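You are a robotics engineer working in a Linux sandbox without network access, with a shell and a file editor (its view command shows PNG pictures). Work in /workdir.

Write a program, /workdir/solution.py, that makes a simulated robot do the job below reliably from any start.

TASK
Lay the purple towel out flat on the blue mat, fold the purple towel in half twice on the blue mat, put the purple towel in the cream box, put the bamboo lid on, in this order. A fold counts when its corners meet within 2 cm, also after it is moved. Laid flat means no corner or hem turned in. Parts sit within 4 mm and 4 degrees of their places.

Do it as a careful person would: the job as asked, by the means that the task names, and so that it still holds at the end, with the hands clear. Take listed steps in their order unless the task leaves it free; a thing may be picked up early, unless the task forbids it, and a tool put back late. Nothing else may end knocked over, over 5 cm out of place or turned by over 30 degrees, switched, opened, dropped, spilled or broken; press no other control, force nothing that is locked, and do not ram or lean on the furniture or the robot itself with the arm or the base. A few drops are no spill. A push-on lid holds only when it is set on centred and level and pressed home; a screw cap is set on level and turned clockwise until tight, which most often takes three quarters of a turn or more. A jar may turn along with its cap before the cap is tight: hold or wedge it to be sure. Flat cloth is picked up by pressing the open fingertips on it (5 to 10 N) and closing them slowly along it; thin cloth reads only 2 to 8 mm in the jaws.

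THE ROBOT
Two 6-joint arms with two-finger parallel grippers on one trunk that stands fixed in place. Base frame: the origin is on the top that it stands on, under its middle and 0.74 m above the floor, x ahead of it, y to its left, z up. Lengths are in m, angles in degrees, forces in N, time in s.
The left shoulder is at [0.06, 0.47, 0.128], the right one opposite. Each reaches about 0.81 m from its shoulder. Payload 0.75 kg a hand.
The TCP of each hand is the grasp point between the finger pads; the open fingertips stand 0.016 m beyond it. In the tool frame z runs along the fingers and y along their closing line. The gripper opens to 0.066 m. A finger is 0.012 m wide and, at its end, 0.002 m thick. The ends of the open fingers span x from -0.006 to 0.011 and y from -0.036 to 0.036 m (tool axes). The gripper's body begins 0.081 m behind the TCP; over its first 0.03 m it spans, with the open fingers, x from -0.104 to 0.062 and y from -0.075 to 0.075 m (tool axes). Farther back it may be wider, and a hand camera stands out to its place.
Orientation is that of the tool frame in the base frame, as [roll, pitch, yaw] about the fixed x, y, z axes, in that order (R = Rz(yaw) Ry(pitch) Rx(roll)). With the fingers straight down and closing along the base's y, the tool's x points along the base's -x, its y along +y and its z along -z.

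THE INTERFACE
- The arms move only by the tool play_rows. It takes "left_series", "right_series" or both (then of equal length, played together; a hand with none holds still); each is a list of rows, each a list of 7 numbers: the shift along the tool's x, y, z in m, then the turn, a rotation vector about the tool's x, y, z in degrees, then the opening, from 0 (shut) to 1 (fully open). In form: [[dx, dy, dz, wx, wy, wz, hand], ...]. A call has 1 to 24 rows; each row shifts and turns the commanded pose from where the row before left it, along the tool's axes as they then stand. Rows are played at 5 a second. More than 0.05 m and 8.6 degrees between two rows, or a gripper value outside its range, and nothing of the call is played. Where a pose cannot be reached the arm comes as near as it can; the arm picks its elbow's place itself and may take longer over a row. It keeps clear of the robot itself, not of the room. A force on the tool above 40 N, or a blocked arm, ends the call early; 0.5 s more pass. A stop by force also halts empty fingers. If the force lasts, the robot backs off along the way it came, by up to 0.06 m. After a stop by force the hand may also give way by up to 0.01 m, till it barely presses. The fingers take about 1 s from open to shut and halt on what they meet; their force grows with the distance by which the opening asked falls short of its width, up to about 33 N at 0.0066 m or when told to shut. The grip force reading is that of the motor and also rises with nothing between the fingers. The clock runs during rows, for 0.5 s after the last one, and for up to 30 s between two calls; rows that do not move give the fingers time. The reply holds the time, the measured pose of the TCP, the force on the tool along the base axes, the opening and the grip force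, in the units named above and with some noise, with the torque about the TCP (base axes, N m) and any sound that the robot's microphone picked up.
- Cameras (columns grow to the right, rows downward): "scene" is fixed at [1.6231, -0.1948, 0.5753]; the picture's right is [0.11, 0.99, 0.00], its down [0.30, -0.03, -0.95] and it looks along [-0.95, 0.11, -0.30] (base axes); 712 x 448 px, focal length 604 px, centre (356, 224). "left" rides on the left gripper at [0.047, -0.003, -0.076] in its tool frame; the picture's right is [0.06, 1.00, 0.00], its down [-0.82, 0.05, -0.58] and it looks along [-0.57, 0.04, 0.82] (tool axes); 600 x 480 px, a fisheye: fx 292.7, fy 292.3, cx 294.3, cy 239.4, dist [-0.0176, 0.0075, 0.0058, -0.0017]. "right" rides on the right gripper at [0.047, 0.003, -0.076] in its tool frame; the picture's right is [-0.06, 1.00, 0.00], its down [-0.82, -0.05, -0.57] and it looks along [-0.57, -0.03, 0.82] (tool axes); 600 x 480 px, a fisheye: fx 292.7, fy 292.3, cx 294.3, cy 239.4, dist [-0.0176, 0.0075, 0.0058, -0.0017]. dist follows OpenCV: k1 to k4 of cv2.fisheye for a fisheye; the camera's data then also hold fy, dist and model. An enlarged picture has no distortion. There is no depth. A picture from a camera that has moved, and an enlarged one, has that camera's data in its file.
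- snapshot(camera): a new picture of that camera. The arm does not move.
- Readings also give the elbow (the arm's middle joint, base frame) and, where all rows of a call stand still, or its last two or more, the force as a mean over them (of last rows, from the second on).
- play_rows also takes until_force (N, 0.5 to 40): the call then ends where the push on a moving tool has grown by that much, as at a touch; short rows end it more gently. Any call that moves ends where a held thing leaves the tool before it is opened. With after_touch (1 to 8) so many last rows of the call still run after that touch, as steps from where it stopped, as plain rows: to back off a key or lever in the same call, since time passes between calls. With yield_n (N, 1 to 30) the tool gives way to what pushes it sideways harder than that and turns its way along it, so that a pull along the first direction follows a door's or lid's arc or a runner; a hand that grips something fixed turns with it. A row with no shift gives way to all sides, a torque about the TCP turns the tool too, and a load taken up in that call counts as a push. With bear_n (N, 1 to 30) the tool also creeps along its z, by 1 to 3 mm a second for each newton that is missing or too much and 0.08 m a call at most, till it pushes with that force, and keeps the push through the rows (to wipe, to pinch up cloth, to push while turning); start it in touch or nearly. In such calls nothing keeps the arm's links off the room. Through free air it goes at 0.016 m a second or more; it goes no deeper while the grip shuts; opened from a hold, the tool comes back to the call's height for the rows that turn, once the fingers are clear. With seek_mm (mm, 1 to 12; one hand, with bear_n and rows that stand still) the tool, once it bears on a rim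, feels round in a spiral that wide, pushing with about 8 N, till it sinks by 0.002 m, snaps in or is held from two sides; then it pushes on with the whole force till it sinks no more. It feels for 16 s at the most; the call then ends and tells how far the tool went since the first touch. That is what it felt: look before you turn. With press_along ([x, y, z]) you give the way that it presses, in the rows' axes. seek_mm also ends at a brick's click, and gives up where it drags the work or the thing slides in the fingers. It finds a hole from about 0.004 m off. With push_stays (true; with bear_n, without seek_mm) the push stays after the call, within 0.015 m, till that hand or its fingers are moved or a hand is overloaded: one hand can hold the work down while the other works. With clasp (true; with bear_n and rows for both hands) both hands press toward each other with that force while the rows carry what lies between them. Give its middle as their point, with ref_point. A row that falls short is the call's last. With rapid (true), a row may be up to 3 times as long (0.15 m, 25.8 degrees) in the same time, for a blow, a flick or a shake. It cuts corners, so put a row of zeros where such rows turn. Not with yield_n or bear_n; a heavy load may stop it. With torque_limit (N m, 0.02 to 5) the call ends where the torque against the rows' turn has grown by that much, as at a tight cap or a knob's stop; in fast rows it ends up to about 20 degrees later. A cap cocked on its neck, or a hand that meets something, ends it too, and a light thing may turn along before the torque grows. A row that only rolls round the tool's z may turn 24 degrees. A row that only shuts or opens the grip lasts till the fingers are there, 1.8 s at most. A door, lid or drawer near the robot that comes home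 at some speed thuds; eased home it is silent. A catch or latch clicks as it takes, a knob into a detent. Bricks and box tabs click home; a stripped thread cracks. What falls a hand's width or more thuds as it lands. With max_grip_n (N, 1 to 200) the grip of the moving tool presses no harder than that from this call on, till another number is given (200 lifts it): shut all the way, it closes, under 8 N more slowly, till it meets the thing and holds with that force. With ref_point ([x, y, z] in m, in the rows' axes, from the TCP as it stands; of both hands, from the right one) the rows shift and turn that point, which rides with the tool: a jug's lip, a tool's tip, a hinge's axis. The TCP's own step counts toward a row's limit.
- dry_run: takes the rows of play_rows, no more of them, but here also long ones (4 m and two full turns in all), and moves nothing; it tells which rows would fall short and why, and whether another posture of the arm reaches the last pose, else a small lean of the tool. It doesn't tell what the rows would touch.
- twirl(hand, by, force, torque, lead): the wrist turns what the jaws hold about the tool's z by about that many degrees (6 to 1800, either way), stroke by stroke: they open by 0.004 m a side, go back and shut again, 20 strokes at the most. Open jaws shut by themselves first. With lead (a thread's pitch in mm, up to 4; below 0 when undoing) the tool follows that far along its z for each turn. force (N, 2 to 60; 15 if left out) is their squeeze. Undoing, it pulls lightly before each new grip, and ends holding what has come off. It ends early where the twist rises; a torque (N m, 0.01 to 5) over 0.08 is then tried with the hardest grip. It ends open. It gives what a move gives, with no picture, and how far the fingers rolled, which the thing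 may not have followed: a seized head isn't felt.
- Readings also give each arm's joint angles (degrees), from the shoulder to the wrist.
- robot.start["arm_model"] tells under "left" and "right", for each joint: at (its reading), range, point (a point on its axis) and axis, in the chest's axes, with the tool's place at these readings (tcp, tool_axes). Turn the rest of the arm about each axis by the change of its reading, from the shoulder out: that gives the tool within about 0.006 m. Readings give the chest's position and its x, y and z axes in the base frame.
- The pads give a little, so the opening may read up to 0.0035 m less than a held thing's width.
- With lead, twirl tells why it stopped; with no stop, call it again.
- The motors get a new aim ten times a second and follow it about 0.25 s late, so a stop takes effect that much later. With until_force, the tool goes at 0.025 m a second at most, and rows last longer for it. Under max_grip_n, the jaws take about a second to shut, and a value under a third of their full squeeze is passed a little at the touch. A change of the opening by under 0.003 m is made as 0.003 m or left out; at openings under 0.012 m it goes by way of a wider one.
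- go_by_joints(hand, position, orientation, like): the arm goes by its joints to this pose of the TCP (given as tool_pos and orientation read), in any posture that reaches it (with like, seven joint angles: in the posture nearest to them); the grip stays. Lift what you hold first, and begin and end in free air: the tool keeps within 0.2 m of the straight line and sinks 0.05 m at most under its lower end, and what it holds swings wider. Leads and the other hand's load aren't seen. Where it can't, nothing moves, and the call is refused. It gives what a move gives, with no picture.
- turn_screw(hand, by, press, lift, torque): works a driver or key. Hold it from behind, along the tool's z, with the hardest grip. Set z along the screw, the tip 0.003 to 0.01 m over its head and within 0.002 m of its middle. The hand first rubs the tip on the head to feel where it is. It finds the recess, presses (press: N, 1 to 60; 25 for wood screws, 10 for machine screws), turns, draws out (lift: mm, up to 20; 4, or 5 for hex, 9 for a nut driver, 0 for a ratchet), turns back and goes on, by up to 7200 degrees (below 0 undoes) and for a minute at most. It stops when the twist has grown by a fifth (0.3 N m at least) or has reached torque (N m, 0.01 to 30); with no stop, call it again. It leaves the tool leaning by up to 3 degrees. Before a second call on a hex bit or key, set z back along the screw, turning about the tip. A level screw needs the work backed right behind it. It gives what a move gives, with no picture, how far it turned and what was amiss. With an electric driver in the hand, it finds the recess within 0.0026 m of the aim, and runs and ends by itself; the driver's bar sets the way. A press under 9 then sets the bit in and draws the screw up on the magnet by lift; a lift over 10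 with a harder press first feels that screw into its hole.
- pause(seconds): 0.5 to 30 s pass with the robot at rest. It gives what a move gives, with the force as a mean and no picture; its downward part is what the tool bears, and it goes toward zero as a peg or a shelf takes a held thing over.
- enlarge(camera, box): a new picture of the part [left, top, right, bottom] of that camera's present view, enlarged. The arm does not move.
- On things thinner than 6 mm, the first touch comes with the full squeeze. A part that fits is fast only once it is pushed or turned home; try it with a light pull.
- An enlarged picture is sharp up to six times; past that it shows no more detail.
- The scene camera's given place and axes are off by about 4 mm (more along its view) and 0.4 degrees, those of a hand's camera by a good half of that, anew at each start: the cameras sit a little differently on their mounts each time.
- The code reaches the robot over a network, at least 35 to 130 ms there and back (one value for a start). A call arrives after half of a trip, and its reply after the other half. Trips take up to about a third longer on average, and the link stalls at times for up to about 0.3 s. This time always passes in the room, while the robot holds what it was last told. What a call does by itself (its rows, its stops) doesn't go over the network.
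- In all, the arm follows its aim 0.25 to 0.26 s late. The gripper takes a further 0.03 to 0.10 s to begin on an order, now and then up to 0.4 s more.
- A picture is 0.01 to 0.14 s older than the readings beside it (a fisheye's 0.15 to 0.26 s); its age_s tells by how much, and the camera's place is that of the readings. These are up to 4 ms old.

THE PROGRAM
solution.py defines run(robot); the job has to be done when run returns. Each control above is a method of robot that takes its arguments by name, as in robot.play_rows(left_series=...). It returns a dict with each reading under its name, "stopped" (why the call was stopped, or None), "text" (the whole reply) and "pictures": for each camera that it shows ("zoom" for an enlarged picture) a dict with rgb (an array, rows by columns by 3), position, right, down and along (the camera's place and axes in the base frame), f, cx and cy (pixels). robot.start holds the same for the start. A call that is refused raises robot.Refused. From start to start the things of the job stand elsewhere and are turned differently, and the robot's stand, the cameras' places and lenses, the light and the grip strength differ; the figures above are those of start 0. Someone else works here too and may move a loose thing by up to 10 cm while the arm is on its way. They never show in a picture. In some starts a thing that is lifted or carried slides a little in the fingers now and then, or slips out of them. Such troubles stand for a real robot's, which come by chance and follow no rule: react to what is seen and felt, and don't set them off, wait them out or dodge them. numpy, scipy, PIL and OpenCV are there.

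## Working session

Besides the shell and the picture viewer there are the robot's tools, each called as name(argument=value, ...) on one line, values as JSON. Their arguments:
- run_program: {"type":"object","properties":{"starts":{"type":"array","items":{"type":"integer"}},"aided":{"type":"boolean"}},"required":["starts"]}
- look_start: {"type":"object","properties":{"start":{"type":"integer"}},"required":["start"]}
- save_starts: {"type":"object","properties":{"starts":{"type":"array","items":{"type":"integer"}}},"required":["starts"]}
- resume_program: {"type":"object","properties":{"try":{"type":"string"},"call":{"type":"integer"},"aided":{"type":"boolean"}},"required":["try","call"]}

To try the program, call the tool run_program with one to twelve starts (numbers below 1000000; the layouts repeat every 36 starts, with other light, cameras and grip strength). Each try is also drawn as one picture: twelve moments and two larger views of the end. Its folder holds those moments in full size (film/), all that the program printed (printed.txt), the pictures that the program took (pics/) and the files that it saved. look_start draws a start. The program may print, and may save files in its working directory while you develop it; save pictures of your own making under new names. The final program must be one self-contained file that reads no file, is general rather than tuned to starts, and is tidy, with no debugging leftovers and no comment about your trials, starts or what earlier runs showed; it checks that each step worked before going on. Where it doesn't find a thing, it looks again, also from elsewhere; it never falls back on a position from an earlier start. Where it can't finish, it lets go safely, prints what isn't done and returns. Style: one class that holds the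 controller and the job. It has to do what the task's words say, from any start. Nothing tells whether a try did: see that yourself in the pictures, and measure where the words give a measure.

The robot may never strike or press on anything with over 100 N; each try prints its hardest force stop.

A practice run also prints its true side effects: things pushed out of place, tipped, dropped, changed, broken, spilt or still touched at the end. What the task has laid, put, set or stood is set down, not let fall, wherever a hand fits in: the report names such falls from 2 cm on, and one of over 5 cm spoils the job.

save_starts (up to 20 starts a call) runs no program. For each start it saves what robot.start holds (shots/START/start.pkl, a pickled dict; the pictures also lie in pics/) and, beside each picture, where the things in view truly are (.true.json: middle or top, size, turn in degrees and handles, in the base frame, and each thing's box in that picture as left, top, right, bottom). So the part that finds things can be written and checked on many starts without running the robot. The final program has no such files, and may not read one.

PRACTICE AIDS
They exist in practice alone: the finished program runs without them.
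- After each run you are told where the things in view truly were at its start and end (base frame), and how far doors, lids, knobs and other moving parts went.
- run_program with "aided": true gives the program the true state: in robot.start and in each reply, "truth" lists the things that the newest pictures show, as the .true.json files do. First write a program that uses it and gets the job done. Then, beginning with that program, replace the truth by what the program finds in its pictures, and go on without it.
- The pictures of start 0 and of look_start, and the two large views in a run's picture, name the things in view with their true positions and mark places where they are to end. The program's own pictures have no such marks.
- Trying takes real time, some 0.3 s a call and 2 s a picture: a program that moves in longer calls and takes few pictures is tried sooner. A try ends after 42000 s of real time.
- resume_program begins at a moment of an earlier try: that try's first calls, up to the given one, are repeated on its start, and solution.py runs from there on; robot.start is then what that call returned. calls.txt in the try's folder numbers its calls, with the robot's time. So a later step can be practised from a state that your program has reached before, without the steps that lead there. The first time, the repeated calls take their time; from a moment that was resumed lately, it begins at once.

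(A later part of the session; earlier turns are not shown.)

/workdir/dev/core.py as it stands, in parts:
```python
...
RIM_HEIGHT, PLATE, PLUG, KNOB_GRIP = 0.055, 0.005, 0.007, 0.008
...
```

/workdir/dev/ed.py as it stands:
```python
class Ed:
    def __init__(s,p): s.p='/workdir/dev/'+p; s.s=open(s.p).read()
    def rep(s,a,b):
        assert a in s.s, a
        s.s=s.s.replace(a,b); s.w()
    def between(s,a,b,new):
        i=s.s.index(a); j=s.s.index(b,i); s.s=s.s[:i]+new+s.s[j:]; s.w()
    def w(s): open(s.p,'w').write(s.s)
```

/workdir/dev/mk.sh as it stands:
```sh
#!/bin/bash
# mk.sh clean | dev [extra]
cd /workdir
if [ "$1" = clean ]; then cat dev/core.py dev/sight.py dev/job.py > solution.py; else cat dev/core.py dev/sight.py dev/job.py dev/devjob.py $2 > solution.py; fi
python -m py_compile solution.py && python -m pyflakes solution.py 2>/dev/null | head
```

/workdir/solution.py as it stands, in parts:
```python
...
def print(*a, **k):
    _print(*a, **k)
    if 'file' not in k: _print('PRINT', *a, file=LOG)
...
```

```bash
cd /workdir/dev; sed -n 1,400p job.py
```

```text
class TowelJob:
    """Spreads the towel, folds it twice, puts it in the box and closes the box."""

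    def __init__(self, robot):
        self.robot = robot
        self.reading = robot.start
        self.offsets = {hand: np.zeros(9) for hand in HANDS}
        self.doubt = {hand: np.diag(OFFSET_SPREAD**2) for hand in HANDS}
        self.mat_doubt = np.diag([0.025, 0.025, 0, 0, 0, 0])**2
        self.mounts = {hand: [] for hand in HANDS}
        self.cast = {}
        self.grip = {hand: 1.0 for hand in HANDS}
        self.holding = set()
        self.mat = self.box = self.box_seen = self.lid = self.load_at = None
        self.knob_offset = 0.0
        self.just_moved = False
        self.tried_tips = []
        self.doubled = self.layered = False
        self.laid_ways = []
        self.overreach = [0.0, 0.0]
        self.undone = ["lay the towel flat", "fold it once", "fold it twice", "put it in the box", "put the lid on"]

    def run(self):
        steps = list(self.undone)
        try:
            self.find_mat()
            self.pack_towel(steps)
            self.close_box()
            self.undone = []
        except (Setback, self.robot.Refused) as problem:
            print(f"Stopped: {problem}.")
        self.recover()
        print("Not done: " + ", ".join(self.undone) + "." if self.undone else "The job is done.")

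    # ------------------------------------------------------------ moving

    def pose(self, hand):
        """The hand's pose: its reading, corrected by the joints' offsets."""
        tcp, axes = read_pose(self.reading, hand)
        error = error_model(hand, tcp, axes) @ self.offsets[hand]
        axes = rotation(error[3:]) @ axes
        return pose_of(hand, tcp + error[:3] + TCP_TO_TIP * axes[:, 2], axes)

    def aim(self, hand, pose):
        axes = axes_of(pose)
        tcp = pose[:3] - TCP_TO_TIP * axes[:, 2]
        error = np.zeros(6)
        for _ in range(2):
            error = error_model(hand, tcp - error[:3], rotation(-error[3:]) @ axes) @ self.offsets[hand]
        return with_sag(hand, *eased(hand, tcp - error[:3], rotation(-error[3:]) @ axes))

    def play(self, paths, **options):
        """One call through poses that have the grip as a seventh number."""
        series, longest = {}, LONGEST_ROW * (3 if options.get("rapid") else 1)
        for hand, path in paths.items():
            tcp, axes = with_sag(hand, *read_pose(self.reading, hand))
            rows = series[hand + "_series"] = []
            for pose in path:
                next_tcp, next_axes = self.aim(hand, pose)
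                row = np.array([(next_tcp - tcp) @ axes, Rotation.from_matrix(axes.T @ next_axes).as_rotvec(degrees=True)])
                row *= (longest / np.maximum(np.linalg.norm(row, axis=1), longest))[:, None]
                rows.append([*row.ravel().tolist(), float(np.clip(pose[6], 0, 1))])
                tcp, axes = tcp + axes @ row[0], axes @ rotation(np.radians(row[1]))
            self.grip[hand] = rows[-1][6]
        self.reading, self.just_moved = self.robot.play_rows(**series, **options), True
        if "right" in self.holding:
            self.load_at = self.pose("right")
        stopped = self.reading["stopped"]
        if stopped and "left the tool" not in stopped:
            raise Setback(stopped)
        lost = {hand for hand in self.holding if self.reading[hand + "_opening"] < 0.0012}
        if lost:
            self.holding -= lost
            raise Setback("the load slipped out of the fingers")

    def plan(self, ways, grip, step):
        last = {hand: np.append(self.pose(hand), self.grip[hand] if grip is None else grip) for hand in ways}
        paths = {hand: [] for hand in ways}
        for goals in zip(*ways.values()):
            goals = {hand: np.append(goal[:6], last[hand][6]) for hand, goal in zip(ways, goals)}
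            changes = [goals[hand] - last[hand] for hand in ways]
            count = 1 + int(max(max(np.linalg.norm(change[:3]) / step,
                                    (abs(change[3]) + np.linalg.norm(change[4:6])) / 8) for change in changes))
            for hand in ways:
                paths[hand] += list(np.linspace(last[hand], goals[hand], count + 1)[1:])
            last = goals
        return {hand: np.array(path) for hand, path in paths.items()}

    def move(self, ways, grip=None, step=0.04):
        """Lead each hand through its list of poses; the hands pass their waypoints together."""
        failures = 0
        while len(next(iter(ways.values()))):
            paths = self.plan(ways, grip, step)
            self.play({hand: path[:24] for hand, path in paths.items()})
            gaps = np.max([np.linalg.norm((path[:24, :6] - self.pose(hand)) * np.repeat([1, 0.002], 3), axis=1)
                           for hand, path in paths.items()], axis=0)
            arrived = gaps[-1] < 0.03 and not self.reading["stopped"]
            failures += not arrived
            if failures > 3:
                raise Setback("a hand does not get to its place")
            done = len(gaps) if arrived else min(gaps.argmin() + 1, len(gaps) - 1)
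            ways = {hand: path[done:] for hand, path in paths.items()}

    def settle(self, goals, within=0.0025):
        """Go to the poses, and again while the joints' friction leaves a hand short of its own."""
        for _ in range(3):
            self.move({hand: [goal] for hand, goal in goals.items()})
            if all(np.linalg.norm((self.pose(hand) - goal)[:3]) < within for hand, goal in goals.items()):
                break

    def travel(self, goals, grip=1.0):
        """Take empty hands to their poses, above all that stands on the table; an idle hand goes aside."""
        ways = {}
        for hand in HANDS:
            if hand in goals or hand not in self.holding:
                now, goal = self.pose(hand), goals[hand] if hand in goals else posture(hand, *PARKING[hand])
                ends = [pose if pose[2] > CLEAR_HEIGHT else posture(hand, pose[:2], CLEAR_HEIGHT, pose[3]) for pose in (now, goal)]
                if hand in goals or np.linalg.norm((now - goal)[:3]) > 0.03:
                    ways[hand] = [*ends, goal]
        for hand, other in (HANDS, HANDS[::-1]):
            if len(ways) == 2 and np.linalg.norm((self.pose(hand) - ways[other][-1])[:2]) < 0.22:
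                self.move({hand: ways.pop(hand)}, grip)
        if ways:
            self.move(ways, grip)

    def release(self, hands, grip, retreat=(0.0, 0.0, 0.05)):
        self.holding -= set(hands)
        self.play({hand: [[*self.pose(hand), grip]] for hand in hands})
        self.move({hand: [self.pose(hand) + [*retreat, 0, 0, 0]] for hand in hands})

    def recover(self):
        """Set down what the hands still hold, open them and take them out of the way."""
        for step in (self.bend_elbows, self.set_down, lambda: self.travel({})):
            try:
                step()
            except (Setback, self.robot.Refused) as problem:
                print(f"While clearing the hands: {problem}.")
                self.holding.clear()

    def bend_elbows(self):
        """An arm that is nearly straight stalls on its own friction in straight moves, but not by its joints."""
        for hand in HANDS:
            if self.reading[hand + "_joint angles"][3] < 20:
                tcp = read_pose(self.reading, hand)[0]
                goal = tcp + 0.07 * unit(SHOULDER[hand] - tcp) + [0, 0, 0.05]
                self.reading = self.robot.go_by_joints(hand=hand, position=goal.tolist(), orientation=self.reading[hand + "_orientation"])

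    def set_down(self):
        if self.holding and self.lid is not None:
            self.put_lid_back()
        elif self.holding:
            ways = {}
            for hand in self.holding:
                now = self.pose(hand)
                y = np.clip(now[1], *self.mat[1] + ([0.16, 0.25] if hand == "left" else [-0.11, -0.08]))
                x = self.mat[0] + (0.07 if now[0] < self.mat[0] else -0.1)
                ways[hand] = [posture(hand, (now[0], y), max(now[2], 0.08), now[3]), posture(hand, (x, y), 0.03, now[3])]
            self.move(ways)
            self.release(list(ways), 0.7)

    # ------------------------------------------------------------ looking

    def picture(self, camera):
        """Pictures lag behind the readings, so the arms come to rest first."""
        if self.just_moved:
            self.reading, self.just_moved = self.robot.pause(seconds=0.5), False
        picture = self.robot.snapshot(camera=camera)["pictures"][camera]
        if camera not in self.cast:
            self.cast[camera] = colour_cast(make_view(picture))
        return make_view(picture, self.cast[camera])

    def look(self, hand, by_mat=True):
        """A picture of the hand's camera. The mat's lines in it tell the camera's place and the joints' offsets."""
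        view = self.picture(hand)
        tcp, axes = read_pose(self.reading, hand)
        if self.reading[hand + "_opening"] > 0.0655 and tcp[2] > 0.2:
            shift = mount_shift(view, tcp, axes)
            if shift is not None:
                self.mounts[hand].append(shift)
        if self.mounts[hand]:
            view.at = view.at + axes @ np.median(self.mounts[hand], axis=0)
        model, doubt = error_model(hand, tcp, axes), self.doubt[hand]
        error, variance = model @ self.offsets[hand], model @ doubt @ model.T + np.diag(PLAY_SPREAD**2) + self.mat_doubt
        fit = fit_to_mat(view, tcp, error, variance, self.mat) if by_mat else None
        view.exact = fit is not None
        if view.exact:
            gain = doubt @ model.T @ np.linalg.inv(variance)
            self.offsets[hand] = self.offsets[hand] + gain @ (fit[0] - error)
            self.doubt[hand] = doubt - gain @ (variance - fit[1]) @ gain.T
            mat_error = self.mat_doubt @ np.linalg.solve(variance, fit[0] - error)
            self.mat[:2] -= mat_error[:2]
            error, self.mat_doubt = fit[0] - mat_error, np.zeros((6, 6))
        return move_view(view, tcp, error)

    def find_mat(self):
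        """Find the mat with the scene camera, and tie both hands' readings to it."""
        for _ in range(3):
            view = self.picture("scene")
            plan = from_above(view, mat_mask(view).astype(np.float32) - table_mask(view), 0.0, 2)
            self.mat, score = match_rectangle(plan, MAT_HALF, (0.2, 0.4, -0.4), WORKTOP, 0.0)
            if score > 0.35:
                break
            self.travel({})
        else:
            raise Setback("the mat is not in sight")
        loose = list(HANDS)
        for offset, height in (((-0.08, 0.0), 0.29), ((-0.02, 0.02), 0.24), ((-0.12, -0.02), 0.2)):
            sides = {"left": (0, 0.16), "right": (0, -0.19)}
            self.travel({hand: posture(hand, self.mat[:2] + offset + sides[hand], height, 0) for hand in HANDS})
            for hand in list(loose):
                if self.look(hand).exact:
                    loose.remove(hand)
            if not loose:
                return
        raise Setback("a hand's camera does not make out the mat")

    def towel_spots(self):
        """Places to look for the towel: where the scene camera shows it, then all along the table."""
        view = self.picture("scene")
        mask = morph(from_above(view, towel_mask(view, 0.3), 0.01) > 0.5, cv2.MORPH_CLOSE, 9) & WORKTOP
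        count, labels, stats, _ = cv2.connectedComponentsWithStats(mask.astype(np.uint8))
        spots = [self.mat[:2] + [0, side] for side in (0.0, 0.3, -0.3)]
        if count > 1 and stats[1:, 4].max() * CELL**2 > 0.004:
            spots.insert(0, PLAN[labels == 1 + stats[1:, 4].argmax()].mean(0))
        return spots

    def hand_for(self, spot):
        return "left" if spot[1] > self.mat[1] - MAT_HALF[1] + 0.05 else "right"

    def survey(self, height):
        """The towel's outline and creases, seen from as many places as it takes."""
        for spot in self.towel_spots():
            aims, views = {self.hand_for(spot): spot - [0.04, 0]}, []
            if abs(spot[1] - self.mat[1]) < 0.15:
                aims = {"left": spot + [-0.06, 0.13], "right": spot + [-0.06, -0.13]}
            while len(views) < 5:
                self.travel({hand: posture(hand, np.maximum(aim, [0.2, -1]), 0, 0, standoff=0.32) for hand, aim in aims.items()})
                views += [self.look(hand) for hand in aims]
                towel = outline_of(views, height)
                if towel is None or towel.unseen.sum() < 8:
                    break
                unseen = towel.points[towel.unseen]
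                missing = unseen[cKDTree([view.at[:2] for view in views]).query(unseen)[0].argmax()]
                aims = {self.hand_for(missing): missing}
            if towel is not None:
                towel.creases = max((creases_of(view, height) for view in views), key=len)
                return towel
        raise Setback("the towel is not in sight")

    def find_case(self, places, height, weights, refine, where, by_mat):
        """The pose of the box or the lid, seen from straight above it by the right hand."""
        for place in places:
            for _ in range(3):
                spot = place[:2] - 0.02 * heading(place[2])
                self.travel({"right": posture("right", spot, 0.255 + height, place[2])})
                view = self.look("right", by_mat)
                plan = from_above(view, np.where(in_sight(view), warmth(view) - 0.1, 0), height, 2)
                found, score = match_rectangle(np.where(where[::2, ::2], plan, -0.14), CASE_HALF, weights, where & WORKTOP, place[2])
                if score < 0.05:
                    break
                if np.linalg.norm(found[:2] - place[:2]) > 0.035:
                    found[2] = place[2] + np.clip(found[2] - place[2], -25, 25)
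                elif abs(found[2] - place[2]) < 12:
                    pose, hits = refine(view, np.array([*found[:2], height, found[2], 0, 0]))
                    if np.sort(hits)[1] > 0.5:
                        return pose, view
                place = found
        raise Setback("the box or the lid is not in sight")

    def places(self, known, sides):
        """Where to look for a thing (x, y, yaw): where it was last seen, then at these distances from the mat."""
        return ([] if known is None else [known[[0, 1, 3]]]) + [np.array([0.33, self.mat[1] + side, 0]) for side in sides]

    def find_box(self):
        self.box, view = self.find_case(self.places(self.box, (-0.36, -0.52, -0.2)), RIM_HEIGHT, (-0.6, 1.6, -1), fit_box,
                                        PLAN[..., 1] < self.mat[1] + MAT_HALF[1], True)
        self.box_seen = self.picture("scene")
        return view

    def find_lid(self):
        """The lid's pose: on the table or, once it has been carried, also on the box or leaning on its wall."""
        depth = depth_in(self.box, PLAN)
        rests = [(self.places(self.lid, (-0.58, -0.42, -0.2)), PLUG + PLATE, 0, depth < 0)]
        if self.lid is not None:
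            rests.insert(int(depth_in(self.box, self.load_at[:2]) < 0.02), (self.places(self.load_at, ()), RIM_HEIGHT + PLATE, 0, depth > -0.01))
            rests.append((self.places(self.load_at, ()), 0.04, 18, depth < 0))
        for places, height, tilt, where in rests:
            lean = [0, 0, 0, 0, *tilt * unit(self.box[:2] - (self.box if self.lid is None else self.lid)[:2])]
            with suppress(Setback):
                return self.find_case(places, height, (0.6, 0.4, -1), lambda view, guess: fit_lid(view, guess + lean), where, False)[0]
        raise Setback("the lid is not in sight")

    def box_moved(self):
        """Whether the box's foot, as the scene camera sees it, has changed since the box was found."""
        before, now = self.box_seen, self.picture("scene")
        toward = (PLAN - self.box[:2]) @ unit(now.at[:2] - self.box[:2])
        band = (np.abs(depth_in(self.box, PLAN)) < 0.035) & (toward > 0.02)
        if self.lid is not None:
            band &= depth_in(self.lid, PLAN) < -0.04
        for view in (before, now):
            band &= from_above(view, in_sight(view) & ~morph(towel_mask(view, 0.2), cv2.MORPH_DILATE, 7)) > 0.99
        was, stands = (from_above(view, np.clip(warmth(view), 0, 0.15))[band] for view in (before, now))
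        return band.any() and np.mean(np.abs(stands - was) > 0.08) > 0.08

    # ------------------------------------------------------------ the towel

    def pack_towel(self, steps):
        """Look at the towel, take the step that its state calls for, and so on until it lies in the box."""
        folds = -1
        for _ in range(50):
            try:
                if self.box is None or self.box_moved():
                    self.find_box()
                    self.make_room()
                towel = self.survey(LAYER * 2**min(folds + 1, 2))
                folds = self.progress(towel, folds)
                self.undone = steps[folds + 1:]
                (self.spread, self.fold_across, self.fold_along, self.put_in_box)[folds + 1](towel)
                if folds == 2:
                    self.undone = steps[-1:]
                    return
            except Setback as problem:
                print(f"Trying again: {problem}.")
                self.recover()
        raise Setback("the towel does not come to lie as it should")

    def progress(self, towel, folds):
        """The number of good folds that the towel now has, at most one more than before; -1 unless it is flat."""
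        quad, _ = quad_of(towel)
        overhang = (np.abs(quad - self.mat[:2]) - MAT_HALF).max()
        if folds >= 1 and has_size(towel, FOLDED_TWICE, 0.016):
            return 2 if self.corners_meet(towel, {"right": 0}, 2) else -1
        if folds >= 0 and has_size(towel, FOLDED_ONCE, 0.012) and overhang < 0.06:
            return 1 if self.corners_meet(towel, {"left": 1, "right": 0}, 1) else -1
        square = abs(bearing(quad[1] - quad[0]) - 90) < 8
        return 0 if lies_flat(towel) and overhang < 0.004 and square and quad[:, 0].min() > 0.17 else -1

    def corners_meet(self, towel, indices, folds):
        """Look at the layers from just outside the quad's loose corners (an index for each hand).

        A top layer that falls short shows its edge; one that reaches too far makes the folded towel longer."""
        quad, top = quad_of(towel)[0], LAYER * 2**folds
        sides = {hand: np.array(sorted(quad[[index - 1, index - 3]] - quad[index], key=np.linalg.norm))
                 for hand, index in indices.items()}
        self.travel({hand: posture(hand, quad[index] + [0.032, -0.015] @ unit(sides[hand]), 0.095 + top, bearing(sides[hand][0]))
                     for hand, index in indices.items()})
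        for hand, index in indices.items():
            gap = corner_gap(self.look(hand), quad[index], unit(sides[hand]), top)
            uneven = 2 * (np.linalg.norm(sides[hand][folds - 1]) - EVEN_FOLDS[folds - 1])
            if max(np.linalg.norm(gap), uneven) > MOST_GAP:
                self.overreach[folds - 1] += np.clip(gap[folds - 1] - uneven, -0.0025, 0.0025)
                return False
        return True

    def found_again(self, hand, towel, spot, height):
        """A spot by the towel's outline, as the hand's camera now shows it from close by."""
        near = outline_of([self.look(hand)], height)
        shift = near and shift_between(towel, near, spot)
        if shift is None:
            raise Setback("the towel is not where it was")
        return spot + shift

    def pinch(self, towel, spots, grip):
        """Press the open fingertips on the cloth and close them. Spots: a hand's place and yaw."""
        def pose(hand, height):
            spot, yaw = spots[hand]
            return posture(hand, spot, height, level_yaw(hand, spot, yaw), True)

        hands = list(spots)
        self.travel({hand: pose(hand, 0.05 + LAYER) for hand in hands}, grip)
        spots = {hand: (self.found_again(hand, towel, spot, LAYER), yaw) for hand, (spot, yaw) in spots.items()}
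        self.settle({hand: pose(hand, 0.012 + LAYER) for hand in hands}, 0.003)
        self.move({hand: [pose(hand, LAYER)] for hand in hands})
        self.play({hand: [[*self.pose(hand), row] for row in [grip] * 4 + [0]] for hand in hands}, bear_n=5)
        self.holding |= set(hands)
        self.move({hand: [pose(hand, 0.04 + LAYER)] for hand in hands}, grip=0)

    def pinch_edge(self, towel, left, right, way):
        """Take a long edge by its two ends; way is 1 for the far edge and -1 for the near one."""
        along = unit(right - left)
        inward = -way * across(along)
        self.pinch(towel, {"left": (left + EDGE_INSET * along + EDGE_BITE * inward, bearing(along)),
                           "right": (right - EDGE_INSET * along + EDGE_BITE * inward, bearing(-along))}, EDGE_GRIP)

    def pair(self, way, y, gap, yaws=(-90, 90)):
        """Poses for both hands, a gap apart, along a list of (x, height)."""
        return {hand: [posture(hand, (x, y + side * gap / 2), height, yaw, height < 0.015) for x, height in way]
                for hand, side, yaw in zip(HANDS, (1, -1), yaws)}

    def towel_place(self):
        """Where the flat towel is to lie: the x of its near edge and the y of its middle."""
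        right = max(-0.07, left_wall(self.box)[:, 1].max() + BOX_GAP, self.mat[1] - MAT_HALF[1] + 0.025)
        return np.clip(0.2, self.mat[0] - 0.168, self.mat[0] - 0.14), min(right + TOWEL_LENGTH / 2, self.mat[1] + LEEWAY)

    def make_room(self):
        """Nudge the box aside if it stands where the flat towel has to lie."""
        wall = left_wall(self.box)
        excess = np.clip(wall[:, 1] + BOX_GAP - (self.towel_place()[1] - TOWEL_LENGTH / 2), 0, 0.04)
```

```bash
cd /workdir/dev; sed -n 401,750p job.py
```

```text
        if excess.max() > 0.01:
            spot, out = np.average(wall, axis=0, weights=excess + 0.4 * excess.sum()), across(heading(self.box[3]))
            start, end = (posture("right", spot + away * out, 0.035, self.box[3])
                          for away in (0.02, -(excess.mean() + excess.max()) / 2))
            self.travel({"right": start}, 0)
            self.move({"right": [end, start]}, step=0.008)
            self.travel({}, 0)
            self.find_box()

    def spread(self, towel):
        """Lay the towel down by its diagonal, which opens a long edge; then lay it out by its long edges in turn."""
        doubled, self.doubled = self.doubled, False
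        edges = {-1: upper_edge(towel)} if doubled else {}
        if towel.area > OPEN_AREA and len(self.laid_ways) < 5:
            first = -self.laid_ways[-1] if self.laid_ways else 1
            edges = {way: outer_edge(towel, way) for way in (first, -first)}
        way = next((way for way, edge in edges.items() if edge), None)
        if self.hand_for(towel.points.mean(0)) == "right" or self.layered and towel.area < OPEN_AREA:
            self.shake_out(towel)
        elif way:
            self.laid_ways.append(way)
            self.lay_out(towel, *edges[way], way)
        else:
            self.laid_ways = []
            yaw = self.hang_by_tip(towel)
            self.take_tail()
            self.lay_by_diagonal(yaw)
            self.doubled = True

    def lay_out(self, towel, left, right, way):
        """Hang the towel by a long edge and draw it down on the mat, outward (way 1) or inward (-1)."""
        self.pinch_edge(towel, left, right, way)
        near, y = self.towel_place()
        gap = min(np.linalg.norm(right - left) + 0.007, TOWEL_LENGTH) - 2 * EDGE_INSET
        end = near + TOWEL_WIDTH / 2 + way * (TOWEL_WIDTH / 2 - HELD_HEM)
        start = np.clip(end - way * 0.35, 0.13, 0.55)
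        self.move(self.pair([((left[0] + right[0] + 2 * start) / 4, 0.23), (start, 0.32)], y, gap))
        curve = ((0.265, 0.24), (0.18, 0.19), (0.088, 0.115), (0.02, 0.04), (0.0, 0.012))
        self.move(self.pair([(end - way * rest, height) for rest, height in curve], y, gap))
        self.release(HANDS, 0.5, (0, 0, 0.08))

    def shake_out(self, towel):
        """Lift the towel by its top layer, so that any folds fall open, and trail it down on the mat."""
        middle, yaw = towel.points.mean(0), 0.0
        hand, boxed = "left" if middle[1] > 0.2 else "right", depth_in(self.box, middle) > -0.05
        spots = np.linspace(towel.points[(towel.points @ [1 if boxed else -1, -1]).argmax()], middle, 12)
        spot = spots[np.minimum(depths_in_towel(towel, spots), 0.045).argmax()]
        if boxed:
            yaw, room = self.box[3], CASE_HALF - [0.06, 0.06]
            spot = self.box[:2] + turn(yaw)[:2, :2] @ np.clip((spot - self.box[:2]) @ turn(yaw)[:2, :2], -room, room)
        self.layered = False
        for grip in (0.58, EDGE_GRIP, 1.0):
            self.travel({hand: posture(hand, spot, 0.075, yaw)}, grip)
            self.play({hand: [[*self.pose(hand), row] for row in [grip] * 23 + [0]]}, bear_n=5)
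            if self.reading[hand + "_opening"] > 0.002:
                break
        self.holding.add(hand)
        y = self.mat[1] + (0.05 if hand == "left" else -0.06)
        trail = ((0.3, 0.49), (0.44, 0.42), (0.42, 0.3), (0.32, 0.15), (0.23, 0.04))
        self.move({hand: [posture(hand, spot, 0.42, yaw), *(posture(hand, (x, y), height, yaw) for x, height in trail)]}, grip=0)
        self.release([hand], EDGE_GRIP)

    def hang_by_tip(self, towel):
        """Lift the towel by its sharpest tip, and trail its lowest corner out on the mat; gives the hand's yaw.

        That corner flares toward the side of the fingers where the cloth lay, so this side has to trail."""
        def merit(corner):
            tried = sum(np.linalg.norm(corner.at - tip) < 0.12 for tip in self.tried_tips[-2:])
            stretch = max(np.linalg.norm(corner.at - SHOULDER["left"][:2]) - 0.55, 0)
            return corner.sharpness - 0.3 * corner.inward[0] - tried - 5 * stretch

        tips = [corner for corner in corners_of(towel) if np.linalg.norm(corner.at - SHOULDER["left"][:2]) > 0.17]
        far = SimpleNamespace(at=towel.points[towel.points[:, 0].argmax()], inward=np.array([-1.0, 0.0]))
        tip = max(tips, key=merit, default=far)
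        self.tried_tips.append(tip.at)
        yaw = wrap(bearing(tip.inward), 180)
        self.pinch(towel, {"left": (tip.at + 0.022 * tip.inward, yaw)}, 1.0)
        hold = -90 if heading(yaw) @ tip.inward > 0 else 85
        lifted = (self.pose("left")[:2] + [0.3, 0.3]) / 2
        self.move({"left": [posture("left", lifted, 0.3, (yaw + hold) / 2),
                            *(posture("left", (0.27, y), 0.49, hold) for y in (0.22, 0.13, 0.04))]})
        length = hanging_length(self.picture("scene"), self.pose("left")[:3])
        if length < 0.36:
            self.move({"left": [posture("left", (0.29, y), height, hold) for y, height in ((0.1, 0.4), (0.16, 0.3), (0.42, 0.04))]})
            self.release(["left"], 0.7)
            self.layered = True
            raise Setback("the towel did not hang by a corner")
        trail = ((0.07, -0.02), (0.13, 0.005), (0.2, 0.04), (0.28, 0.11), (0.34, 0.18))
        self.move({"left": [posture("left", (0.27, y), length - drop, hold) for y, drop in trail]})
        return hold

    def take_tail(self):
        """With the right hand, take the corner that lies opposite the held one."""
        for attempt in range(3):
            self.travel({"right": posture("right", (0.25, -0.01), 0.17, 80)})
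            tail = outline_of([self.look("right")], LAYER)
            if tail is None or tail.points[:, 1].min() > 0.21:
                raise Setback("the towel's free corner has not trailed out")
            tip = tail.points[tail.points[:, 1].argmin()]
            inward = unit(self.pose("left")[:2] - tip)
            try:
                self.pinch(tail, {"right": (tip + (0.025 + 0.005 * attempt) * inward, bearing(inward))}, 1.0)
                return
            except Setback:
                if "left" not in self.holding or attempt == 2:
                    raise

    def lay_by_diagonal(self, yaw):
        """Lay the doubled towel down with a brisk start, so that both hanging corners trail."""
        y, yaws = self.towel_place()[1] + 0.035, (yaw, 90)
        self.move(self.pair([(0.28, 0.27)], y, 0.36, yaws))
        self.move(self.pair([(0.18, 0.3), (0.14, 0.275)], y, 0.405, yaws))
        sweep = ((0.22, 0.235), (0.28, 0.18), (0.32, 0.13), (0.35, 0.09), (0.375, 0.06), (0.4, 0.04), (0.42, 0.025), (0.435, 0.02))
        self.play({hand: [[*pose, 0] for pose in way] for hand, way in self.pair(sweep, y, 0.405, yaws).items()}, rapid=True)
        self.release(HANDS, 0.6, (0, 0, 0.07))

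    def fold_across(self, towel):
        """Fold the far edge onto the near one, with a hand at either corner.

        The upper layer is set a little to the right, since the next fold pushes its left end out."""
        def arc(stages):
            return {hand: [swung(hand, posture(hand, starts[hand] + share * (goals[hand] - starts[hand]), height, yaws[hand]), lean * outward)
                           for share, height, lean in stages] for hand in HANDS}

        near_right, near_left, far_left, far_right = quad_of(towel)[0]
        self.layered, self.laid_ways = True, []
        self.pinch_edge(towel, far_left, far_right, 1)
        starts = {hand: self.pose(hand)[:2] for hand in HANDS}
        along = unit(near_right - near_left)
        outward = across(along)
        yaws = {"left": bearing(along), "right": bearing(-along)}
        corners = {"left": near_left + 0.018 * outward, "right": near_right + 0.018 * outward}
        offsets = {hand: (HELD_HEM - beyond - self.overreach[0]) * outward + (FOLD_SHIFT + side * EDGE_INSET) * along
                   for hand, side, beyond in zip(HANDS, (1, -1), (0.0, 0.011))}
        goals = {hand: corners[hand] + offsets[hand] for hand in HANDS}
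        try:
            self.move(arc([(0.2, 0.06, 0), (0.6, 0.07, 5)]))
            for hand in HANDS:
                goals[hand] = corner_near(self.look(hand), corners[hand], LAYER) + offsets[hand]
            self.move(arc([(0.8, 0.052, 24)]))
            self.settle({hand: way[0] for hand, way in arc([(1, 0.02, 30)]).items()}, 0.006)
        except Setback:
            back = {hand: way for hand, way in arc([(0.5, 0.09, 0), (-0.08, 0.02, 0)]).items() if hand in self.holding}
            if back:
                self.move(back)
                self.release(list(back), 0.5)
            raise
        self.release(HANDS, 0.4, (*-0.02 * outward, 0.04))

    def fold_along(self, towel):
        """Fold the left end onto the right one."""
        near_right, near_left, far_left, far_right = quad_of(towel)[0]
        along = unit(near_right + far_right - near_left - far_left)
        outward, yaw = across(along), bearing(across(along))
        self.scoop("left", towel, near_left + FOLD_INSET * unit(far_left - near_left), along, 2)
        start, corner = self.pose("left")[:2], near_right
        offset = (FOLD_INSET - 0.003) * outward + (self.overreach[1] - 0.0335) * along
        self.move({"left": [posture("left", start + share * (corner + offset - start), height, yaw)
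                            for share, height in ((0.02, 0.035), (0.1, 0.065), (0.3, 0.11), (0.62, 0.12))]}, grip=0)
        corner = corner_near(self.look("left"), corner, 2 * LAYER)
        self.move({"left": [posture("left", corner + offset - back * along, height, yaw)
                            for back, height in ((0.04, 0.1), (0.015, 0.075), (0.004, 0.05))]})
        self.settle({"left": posture("left", corner + offset, 0.036, yaw)})
        self.let_down("left", -along, 0.006)
        self.slide_clear(corner + (FOLDED_TWICE[1] * outward - FOLDED_TWICE[0] * along) / 2, yaw)

    def slide_clear(self, middle, yaw):
        """Slide the folded towel under the open fingertips, so that the right hand has room beside the box."""
        right = max(left_wall(self.box)[:, 1].max() + STACK_ROOM, self.mat[1] - MAT_HALF[1] + 0.03)
        shift = np.maximum([self.mat[0] - 0.09, right + FOLDED_TWICE[0] / 2] - middle, 0)
        if np.linalg.norm(shift) > 0.008:
            self.move({"left": [posture("left", middle, height, yaw) for height in (0.06, 3 * LAYER)]}, grip=1.0)
            here = self.pose("left")
            self.play({"left": [[*here + [*share * shift, 0, 0, 0, 0], 1] for share in [0] * 3 + [*np.linspace(0, 1, 9)]]}, bear_n=3)
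            self.move({"left": [self.pose("left") + [0, 0, 0.05, 0, 0, 0]]})

    def inner_tip(self, hand, inward, opening):
        here = self.pose(hand)
        closing = axes_of(here)[:, 1]
        return here[:3] + opening / 2 * closing * np.sign(closing[:2] @ inward)

    def let_down(self, hand, inward, held):
        """Open about the inner fingertip, so that the outer one lets the held edge down, and lift off outward."""
        pin, opening = self.inner_tip(hand, inward, held), held + 0.033
        stages = np.linspace((held, self.pose(hand)[4:] @ inward), (opening, 0), 11)[1:]
        self.holding.clear()
        self.play({hand: [pinning(pin, inward, *stage) for stage in stages]})
        pin = self.inner_tip(hand, inward, opening)
        self.play({hand: [pinning(pin + [*-out * inward, rise], inward, opening + 0.6 * out, 0)
                          for out, rise in ((0.002, 0.004), (0.006, 0.012), (0.012, 0.03), (0.012, 0.06))]})

    def scoop(self, hand, towel, edge, inward, layers):
        """Pin the layers with the inner finger, and slide the outer one under their edge."""
        opening, depth, rise = SCOOPS[layers]
        stages = [(gap, min(np.degrees(np.arcsin(min(rise / gap, 1))), MOST_TILT))
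                  for gap in np.linspace(opening, STACK_HELD * layers / 4, 13)]

        def pose(height):
            return pinning(np.array([*edge + depth * inward, height]), inward, *stages[0])[:6]

        self.travel({hand: pose(rise + 0.058)}, opening / FULL_OPENING)
        edge = edge + (self.found_again(hand, towel, edge, 0.8 * layers * LAYER) - edge) @ inward * inward
        self.settle({hand: pose(layers * LAYER + 0.014)}, 0.003)
        self.move({hand: [pose(rise)]})
        self.play({hand: [[*self.pose(hand), self.grip[hand]]] * 4}, bear_n=6)
        pin = self.inner_tip(hand, inward, opening)
        rows = [pinning(pin, inward, *stage) for stage in stages[1:]]
        self.play({hand: [*rows, [*rows[-1][:6], 0]]}, bear_n=6)
        self.holding.add(hand)

    def carry_stack(self, origin, inward, stages):
        """Lead the stack's held end through stages: how far inward of the origin, and how high."""
        poses = [posture("right", origin + ahead * inward, height, yaw_across(inward)) for ahead, height in stages]
        self.move({"right": [swung("right", pose, (CARRY_TILT - pose[4:] @ inward) * inward) for pose in poses]}, grip=0)

    def release_stack(self, inward):
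        """Open about the inner fingertip, so that the outer one lets the hems down, and lift off."""
        pin = self.inner_tip("right", inward, STACK_HELD)
        stages = np.linspace((0, STACK_HELD, CARRY_TILT), (0.003, 0.05, 3), 11)[1:]
        self.holding.clear()
        self.play({"right": [pinning(pin - [*out * inward, 0], inward, opening, tilt) for out, opening, tilt in stages]})
        self.move({"right": [self.pose("right") + [0, 0, 0.06, 0, 0, 0]]})

    def put_in_box(self, towel):
        """Lift the folded towel by its loose corners, which hang it a little askew, and lay it in the box.

        Laying rolls the crease, so that the top half comes short; a last short drag rolls it back."""
        near_right, near_left, far_left, far_right = quad_of(towel)[0]
        inward = unit(near_left + far_left - near_right - far_right)
        edge = near_right + STACK_INSET * unit(far_right - near_right)
        home = edge + 0.097 * inward
        self.find_box()
        way, way_back = -heading(self.box[3] - STACK_SKEW), heading(bearing(inward) - STACK_SKEW)
        middle = self.box[:2] - 0.017 * across(heading(self.box[3]))
        self.scoop("right", towel, edge, inward, 4)
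        self.carry_stack(home, inward, [(-0.045, 0.055)])
        if self.reading["right_opening"] < STACK_LEAST:
            self.carry_stack(home, inward, LAYING[-1:])
            self.release_stack(inward)
            raise Setback("the fingers did not catch all layers")
        self.carry_stack(home, inward, [(-0.027, 0.08), (0.023, 0.16), (0.023, 0.25)])
        for stages in (LAYING[:2], LAYING[2:5]):
            self.carry_stack(middle, way, stages)
            moved = self.box_moved()
            if moved or self.reading["right_opening"] < STACK_LEAST:
                self.carry_stack(middle, way, LAYING[:1])
                self.carry_stack(home, way_back, LAYING)
                self.release_stack(way_back)
                raise Setback("the box was moved" if moved else "a layer slipped out of the fingers")
        self.carry_stack(middle, way, LAYING[5:])
        self.release_stack(way)
        towel = outline_of([self.find_box()], 0.004 + 4 * LAYER)
        if towel is None or depth_in(self.box, towel.points).min() < -0.002:
            raise Setback("the towel does not lie inside the box")
        if not (has_size(towel, FOLDED_TWICE[::-1], 0.02) and self.corners_meet(towel, {"right": 3}, 2)):
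            raise Setback("the folds came apart in the box")

    # ------------------------------------------------------------ the lid

    def close_box(self):
        for attempt in range(6):
            try:
                lid = None if self.lid is None else self.find_lid()
                if lid is not None and lid[2] > 0.025:
                    self.grip_knob(lid)
                    self.put_lid_back()
                self.put_lid_on(watch_box=attempt < 3)
                return
            except Setback as problem:
                print(f"Trying again: {problem}.")
                self.recover()
        raise Setback("the lid does not go on")

    def put_lid_on(self, watch_box):
        """Measure the box from close above it, fetch the lid, seat it, and check it from the same place."""
        self.find_box()
        over_box = posture("right", self.box[:2], LID_CARRY, self.box[3])
        self.travel({"right": over_box})
        self.box, hits = fit_box(self.look("right"), self.box, 2.0)
        if np.sort(hits)[1] < 0.3:
            raise Setback("the box is not where it was")
        self.lid = self.grip_knob(self.find_lid())
        self.move({"right": [self.lid + [0, 0, LID_CARRY - self.lid[2], 0, 0, 0], over_box]})
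        seated = self.box + [0, 0, PLATE, 0, 0, 0]
        seat = self.held_lid()(seated)
        if watch_box and self.box_moved():
            raise Setback("the box was moved")
        self.settle({"right": seat + [0, 0, PLUG + 0.007, 0, 0, 0]}, 0.002)
        downhill = np.zeros(2)
        for _ in range(4):
            self.work_in(0.006 * downhill, seat[2])
            self.move({"right": [over_box]}, grip=1.0)
            lid, hits = fit_lid(self.look("right", False), seated)
            off = lid - seated
            if np.sort(hits)[1] < 0.3:
                break
            if off[2] < 0.0025 and np.linalg.norm(off[4:]) < 1.0:
                return
            downhill = -unit(off[4:])
            self.grip_knob(lid)
            seat[2] = seated[2] + KNOB_GRIP
        raise Setback("the lid did not sink into its seat")

    def grip_knob(self, lid):
        """Take the lid by its knob; gives the lid's pose as seen from close by."""
        self.travel({"right": raised(lid, 0.055)})
        lid, hits = fit_lid(self.look("right", False), lid)
        if np.sort(hits)[1] < 0.3:
            raise Setback("the lid is not where it was")
        self.settle({"right": raised(lid, KNOB_GRIP)})
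        self.knob_offset = (lid - self.pose("right"))[:2] @ heading(lid[3])
        self.play({"right": [[*self.pose("right"), 0]]})
        if not 0.015 < self.reading["right_opening"] < 0.034:
            self.release(["right"], 1.0)
            raise Setback("the fingers missed the knob")
        self.holding.add("right")
        return lid

    def held_lid(self):
        """A function that gives the hand's pose for a pose of the lid, as the lid now sits in the fingers."""
        view, hand = self.look("right", False), self.pose("right")
        guess = hand + [*self.knob_offset * heading(hand[3]), -KNOB_GRIP, 0, 0, 0]
        lid, hits = fit_rectangle(view, view.red - view.blue, CASE_HALF, guess,
                                  np.array([0.001, 0.001, 0.005, 3, 4, 4]), (0.025, 0.01, 0.004), 0.02)
        if np.sort(hits)[1] < 0.1:
            raise Setback("the lid cannot be made out in the hand")
        offset, twist = (hand - lid)[:3] @ axes_of(lid), axes_of(lid).T @ axes_of(hand)
        return lambda goal: pose_of("right", goal[:3] + axes_of(goal) @ offset, axes_of(goal) @ twist)

    def work_in(self, shift, height):
        """Circle the lid under a light push until its plug sinks into the box, and let go of it."""
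        for radius in (0.008, 0.013):
            circle = [shift + radius * heading(self.box[3] + angle) for angle in range(0, 421, 30)]
            here = self.pose("right")
            self.play({"right": [[*(here + [*spot, 0, 0, 0, 0]), 0] for spot in [(0, 0)] * 5 + circle + [shift] * 3]}, bear_n=3)
            if -0.01 < self.pose("right")[2] - height < 0.005:
                self.release(["right"], 0.6, (0, 0, 0.035))
                return
        raise Setback("the lid does not find its seat")

    def put_lid_back(self):
        now = self.pose("right")
        above = np.array([*now[:2], LID_CARRY, now[3], 0, 0]), self.lid + [0, 0, LID_CARRY - self.lid[2], 0, 0, 0]
        self.move({"right": [*above, self.lid + [0, 0, 0.03, 0, 0, 0]]})
        self.settle({"right": self.lid + [0, 0, KNOB_GRIP + 0.002, 0, 0, 0]}, 0.004)
        self.release(["right"], 0.6)


def run(robot):
    TowelJob(robot).run()
```

```bash
cd /workdir/dev; cp job.py job_v14.py; cp core.py core_v14.py; cat x_lid.py; python - <<'E'
exec(open('ed.py').read())
Ed('job.py').rep("RIM_HEIGHT + PLATE, 0, depth > -0.01))","RIM_HEIGHT + PLATE, 0, depth > -0.1))")
E
diff job.py job_v14.py; ./mk.sh dev dev/x_lid.py
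```

```text
CAP = 200
def experiment(j):
    j.find_mat(); held = j.held_lid; k = START % 4
    def faulty(_):
        del Dev.held_lid; way = unit(j.lid[:2] - j.box[:2])
        off, z = [(0.022 * heading(j.box[3] + 30), 0.078), (0.075 * way, 0.105), (0.15 * way, 0.105), (0.19 * way, 0.105)][k]
        j.move({'right': [posture('right', j.box[:2] + off, z, j.box[3])]})
        j.release(['right'], 0.6); print('FAULT', k, [(t['centre'], t['yaw'], t['tilt']) for n, t in j.robot.known.items() if n in ('bamboo lid', 'cream box')])
        raise Setback('injected')
    Dev.held_lid = faulty
    j.close_box(); j.recover(); print('closed')
287c287
<             rests.insert(int(depth_in(self.box, self.load_at[:2]) < 0.02), (self.places(self.load_at, ()), RIM_HEIGHT + PLATE, 0, depth > -0.1))
---
>             rests.insert(int(depth_in(self.box, self.load_at[:2]) < 0.02), (self.places(self.load_at, ()), RIM_HEIGHT + PLATE, 0, depth > -0.01))
```

run_program(starts=[57,53], aided=true)

```text
start 57: the program ran to its end; ended at 80 s after 67 calls; force stops 0; side effects: none; picture: runs/097_start57/film.png
truly, at the start (base frame, m): purple towel middle [0.402, 0.505, 0.025], its own corners [[0.378, 0.43, 0.003], [0.506, 0.512, 0.005], [0.297, 0.595, 0.003], [0.413, 0.42, 0.053]], 22% lying open; blue mat top [0.385, 0.155, 0.0], turned 90.0 degrees; cream box top [0.336, -0.203, 0.005], turned 89.0 degrees; cream box middle [0.336, -0.203, 0.028], turned 89.0 degrees; bamboo lid middle [0.358, -0.424, 0.017], turned 88.0 degrees
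truly, at the end (base frame, m): purple towel middle [0.402, 0.505, 0.025], its own corners [[0.378, 0.43, 0.003], [0.506, 0.512, 0.005], [0.297, 0.595, 0.003], [0.413, 0.42, 0.053]], 22% lying open; blue mat top [0.385, 0.155, 0.0], turned 90.0 degrees; cream box top [0.344, -0.201, 0.005], turned 88.0 degrees; cream box middle [0.344, -0.201, 0.028], turned 88.0 degrees; bamboo lid middle [0.345, -0.199, 0.065], turned 88.0 degrees
FAULT 1 [([0.336, -0.203, 0.028], 89.0, 0), ([0.351, -0.282, 0.07], 90.0, 4)]
Trying again: injected.
closed

start 53: the program ran to its end; ended at 108 s after 96 calls; force stops 0; side effects: none; picture: runs/097_start53/film.png
truly, at the start (base frame, m): purple towel middle [0.42, 0.399, 0.021], its own corners [[0.401, 0.322, 0.003], [0.536, 0.391, 0.01], [0.342, 0.484, 0.003], [0.422, 0.305, 0.048]], 31% lying open; blue mat top [0.385, 0.055, 0.0], turned 90.0 degrees; cream box top [0.336, -0.264, 0.005], turned 93.0 degrees; cream box middle [0.336, -0.264, 0.028], turned 93.0 degrees; bamboo lid middle [0.338, -0.518, 0.017], turned 81.0 degrees
truly, at the end (base frame, m): purple towel middle [0.42, 0.399, 0.021], its own corners [[0.401, 0.322, 0.003], [0.536, 0.391, 0.01], [0.342, 0.484, 0.003], [0.422, 0.305, 0.048]], 31% lying open; blue mat top [0.385, 0.055, 0.0], turned 90.0 degrees; cream box top [0.335, -0.264, 0.005], turned 93.0 degrees; cream box middle [0.335, -0.264, 0.028], turned 93.0 degrees; bamboo lid middle [0.335, -0.263, 0.065], turned 93.0 degrees
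FAULT 1 [([0.336, -0.264, 0.028], 93.0, 0), ([0.339, -0.33, 0.07], 93.0, 3)]
Trying again: injected.
Trying again: the fingers missed the knob.
closed
```

```bash
cd /workdir/dev; ./mk.sh clean; cd ..; wc solution.py; python -m pyflakes solution.py; python - <<'E'
import re,ast
src=open('solution.py').read()
t=ast.parse(src)
names=[n.id for s in t.body if isinstance(s,ast.Assign) for x in s.targets for n in ast.walk(x) if isinstance(n,ast.Name)]
names+=[n.name for n in ast.walk(t) if isinstance(n,ast.FunctionDef)]
for n in names:
    if len(re.findall(r'\b'+n+r'\b',src))<2: print('unused',n)
E
```

```text
 1419  9012 75446 solution.py
unused __init__
python3.13: No module named pyflakes
```

run_program(starts=[110,117,124,131])

```text
start 110: the program ran to its end; ended at 824 s after 546 calls; force stops 0; side effects: none; picture: runs/098_start110/film.png
truly, at the start (base frame, m): purple towel middle [0.395, 0.521, 0.026], its own corners [[0.398, 0.44, 0.003], [0.497, 0.55, 0.01], [0.282, 0.564, 0.003], [0.427, 0.432, 0.045]], 23% lying open; blue mat top [0.385, 0.155, 0.0], turned 90.0 degrees; cream box top [0.372, -0.181, 0.005], turned 96.0 degrees; cream box middle [0.372, -0.181, 0.028], turned 96.0 degrees; bamboo lid middle [0.326, -0.444, 0.017], turned 93.0 degrees
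truly, at the end (base frame, m): purple towel middle [0.374, -0.191, 0.021], its own corners [[0.452, -0.231, 0.016], [0.472, -0.249, 0.024], [0.469, -0.249, 0.01], [0.464, -0.245, 0.008]], 25% lying open; blue mat top [0.385, 0.155, 0.0], turned 90.0 degrees; cream box top [0.371, -0.185, 0.005], turned 95.0 degrees; cream box middle [0.371, -0.185, 0.028], turned 95.0 degrees; bamboo lid middle [0.373, -0.184, 0.065], turned 95.0 degrees
Trying again: the towel did not hang by a corner.
Trying again: the load slipped out of the fingers.
Trying again: the towel did not hang by a corner.
The job is done.

start 117: the program ran to its end; ended at 845 s after 569 calls; force stops 0; side effects: none; picture: runs/098_start117/film.png
truly, at the start (base frame, m): purple towel middle [0.408, 0.499, 0.025], its own corners [[0.399, 0.426, 0.002], [0.513, 0.526, 0.011], [0.297, 0.574, 0.003], [0.434, 0.417, 0.045]], 23% lying open; blue mat top [0.385, 0.155, 0.0], turned 90.0 degrees; cream box top [0.367, -0.194, 0.005], turned 93.0 degrees; cream box middle [0.367, -0.194, 0.028], turned 93.0 degrees; bamboo lid middle [0.325, -0.425, 0.017], turned 90.0 degrees
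truly, at the end (base frame, m): purple towel middle [0.37, -0.191, 0.017], its own corners [[0.454, -0.257, 0.037], [0.449, -0.261, 0.01], [0.458, -0.261, 0.01], [0.464, -0.262, 0.016]], 25% lying open; blue mat top [0.385, 0.155, 0.0], turned 90.0 degrees; cream box top [0.371, -0.193, 0.005], turned 93.0 degrees; cream box middle [0.371, -0.193, 0.028], turned 93.0 degrees; bamboo lid middle [0.372, -0.192, 0.065], turned 93.0 degrees
Trying again: the folds came apart in the box.
Trying again: the towel did not hang by a corner.
Trying again: the load slipped out of the fingers.
The job is done.

start 124: the program ran to its end; ended at 530 s after 383 calls; force stops 0; side effects: none; picture: runs/098_start124/film.png
truly, at the start (base frame, m): purple towel middle [0.318, 0.486, 0.02], its own corners [[0.312, 0.407, 0.003], [0.441, 0.487, 0.009], [0.239, 0.565, 0.003], [0.274, 0.401, 0.003]], 32% lying open; blue mat top [0.385, 0.155, 0.0], turned 90.0 degrees; cream box top [0.332, -0.167, 0.005], turned 106.0 degrees; cream box middle [0.332, -0.167, 0.028], turned 106.0 degrees; bamboo lid middle [0.332, -0.438, 0.017], turned 92.0 degrees
truly, at the end (base frame, m): purple towel middle [0.344, -0.18, 0.019], its own corners [[0.441, -0.224, 0.008], [0.449, -0.234, 0.026], [0.452, -0.235, 0.017], [0.455, -0.222, 0.013]], 25% lying open; blue mat top [0.385, 0.155, 0.0], turned 90.0 degrees; cream box top [0.338, -0.181, 0.005], turned 104.0 degrees; cream box middle [0.338, -0.181, 0.028], turned 104.0 degrees; bamboo lid middle [0.339, -0.181, 0.065], turned 104.0 degrees
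The job is done.

start 131: the program ran to its end; ended at 326 s after 255 calls; force stops 0; side effects: none; picture: runs/098_start131/film.png
truly, at the start (base frame, m): purple towel middle [0.374, 0.404, 0.021], its own corners [[0.356, 0.328, 0.003], [0.49, 0.397, 0.005], [0.294, 0.497, 0.003], [0.369, 0.31, 0.053]], 30% lying open; blue mat top [0.385, 0.055, 0.0], turned 90.0 degrees; cream box top [0.382, -0.29, 0.005], turned 94.0 degrees; cream box middle [0.382, -0.29, 0.028], turned 94.0 degrees; bamboo lid middle [0.378, -0.538, 0.017], turned 94.0 degrees
truly, at the end (base frame, m): purple towel middle [0.398, -0.292, 0.019], its own corners [[0.482, -0.359, 0.011], [0.487, -0.368, 0.012], [0.478, -0.369, 0.03], [0.476, -0.353, 0.008]], 25% lying open; blue mat top [0.385, 0.055, 0.0], turned 90.0 degrees; cream box top [0.387, -0.287, 0.005], turned 95.0 degrees; cream box middle [0.387, -0.287, 0.028], turned 95.0 degrees; bamboo lid middle [0.387, -0.286, 0.065], turned 94.0 degrees
Trying again: the towel is not where it was.
The job is done.
```

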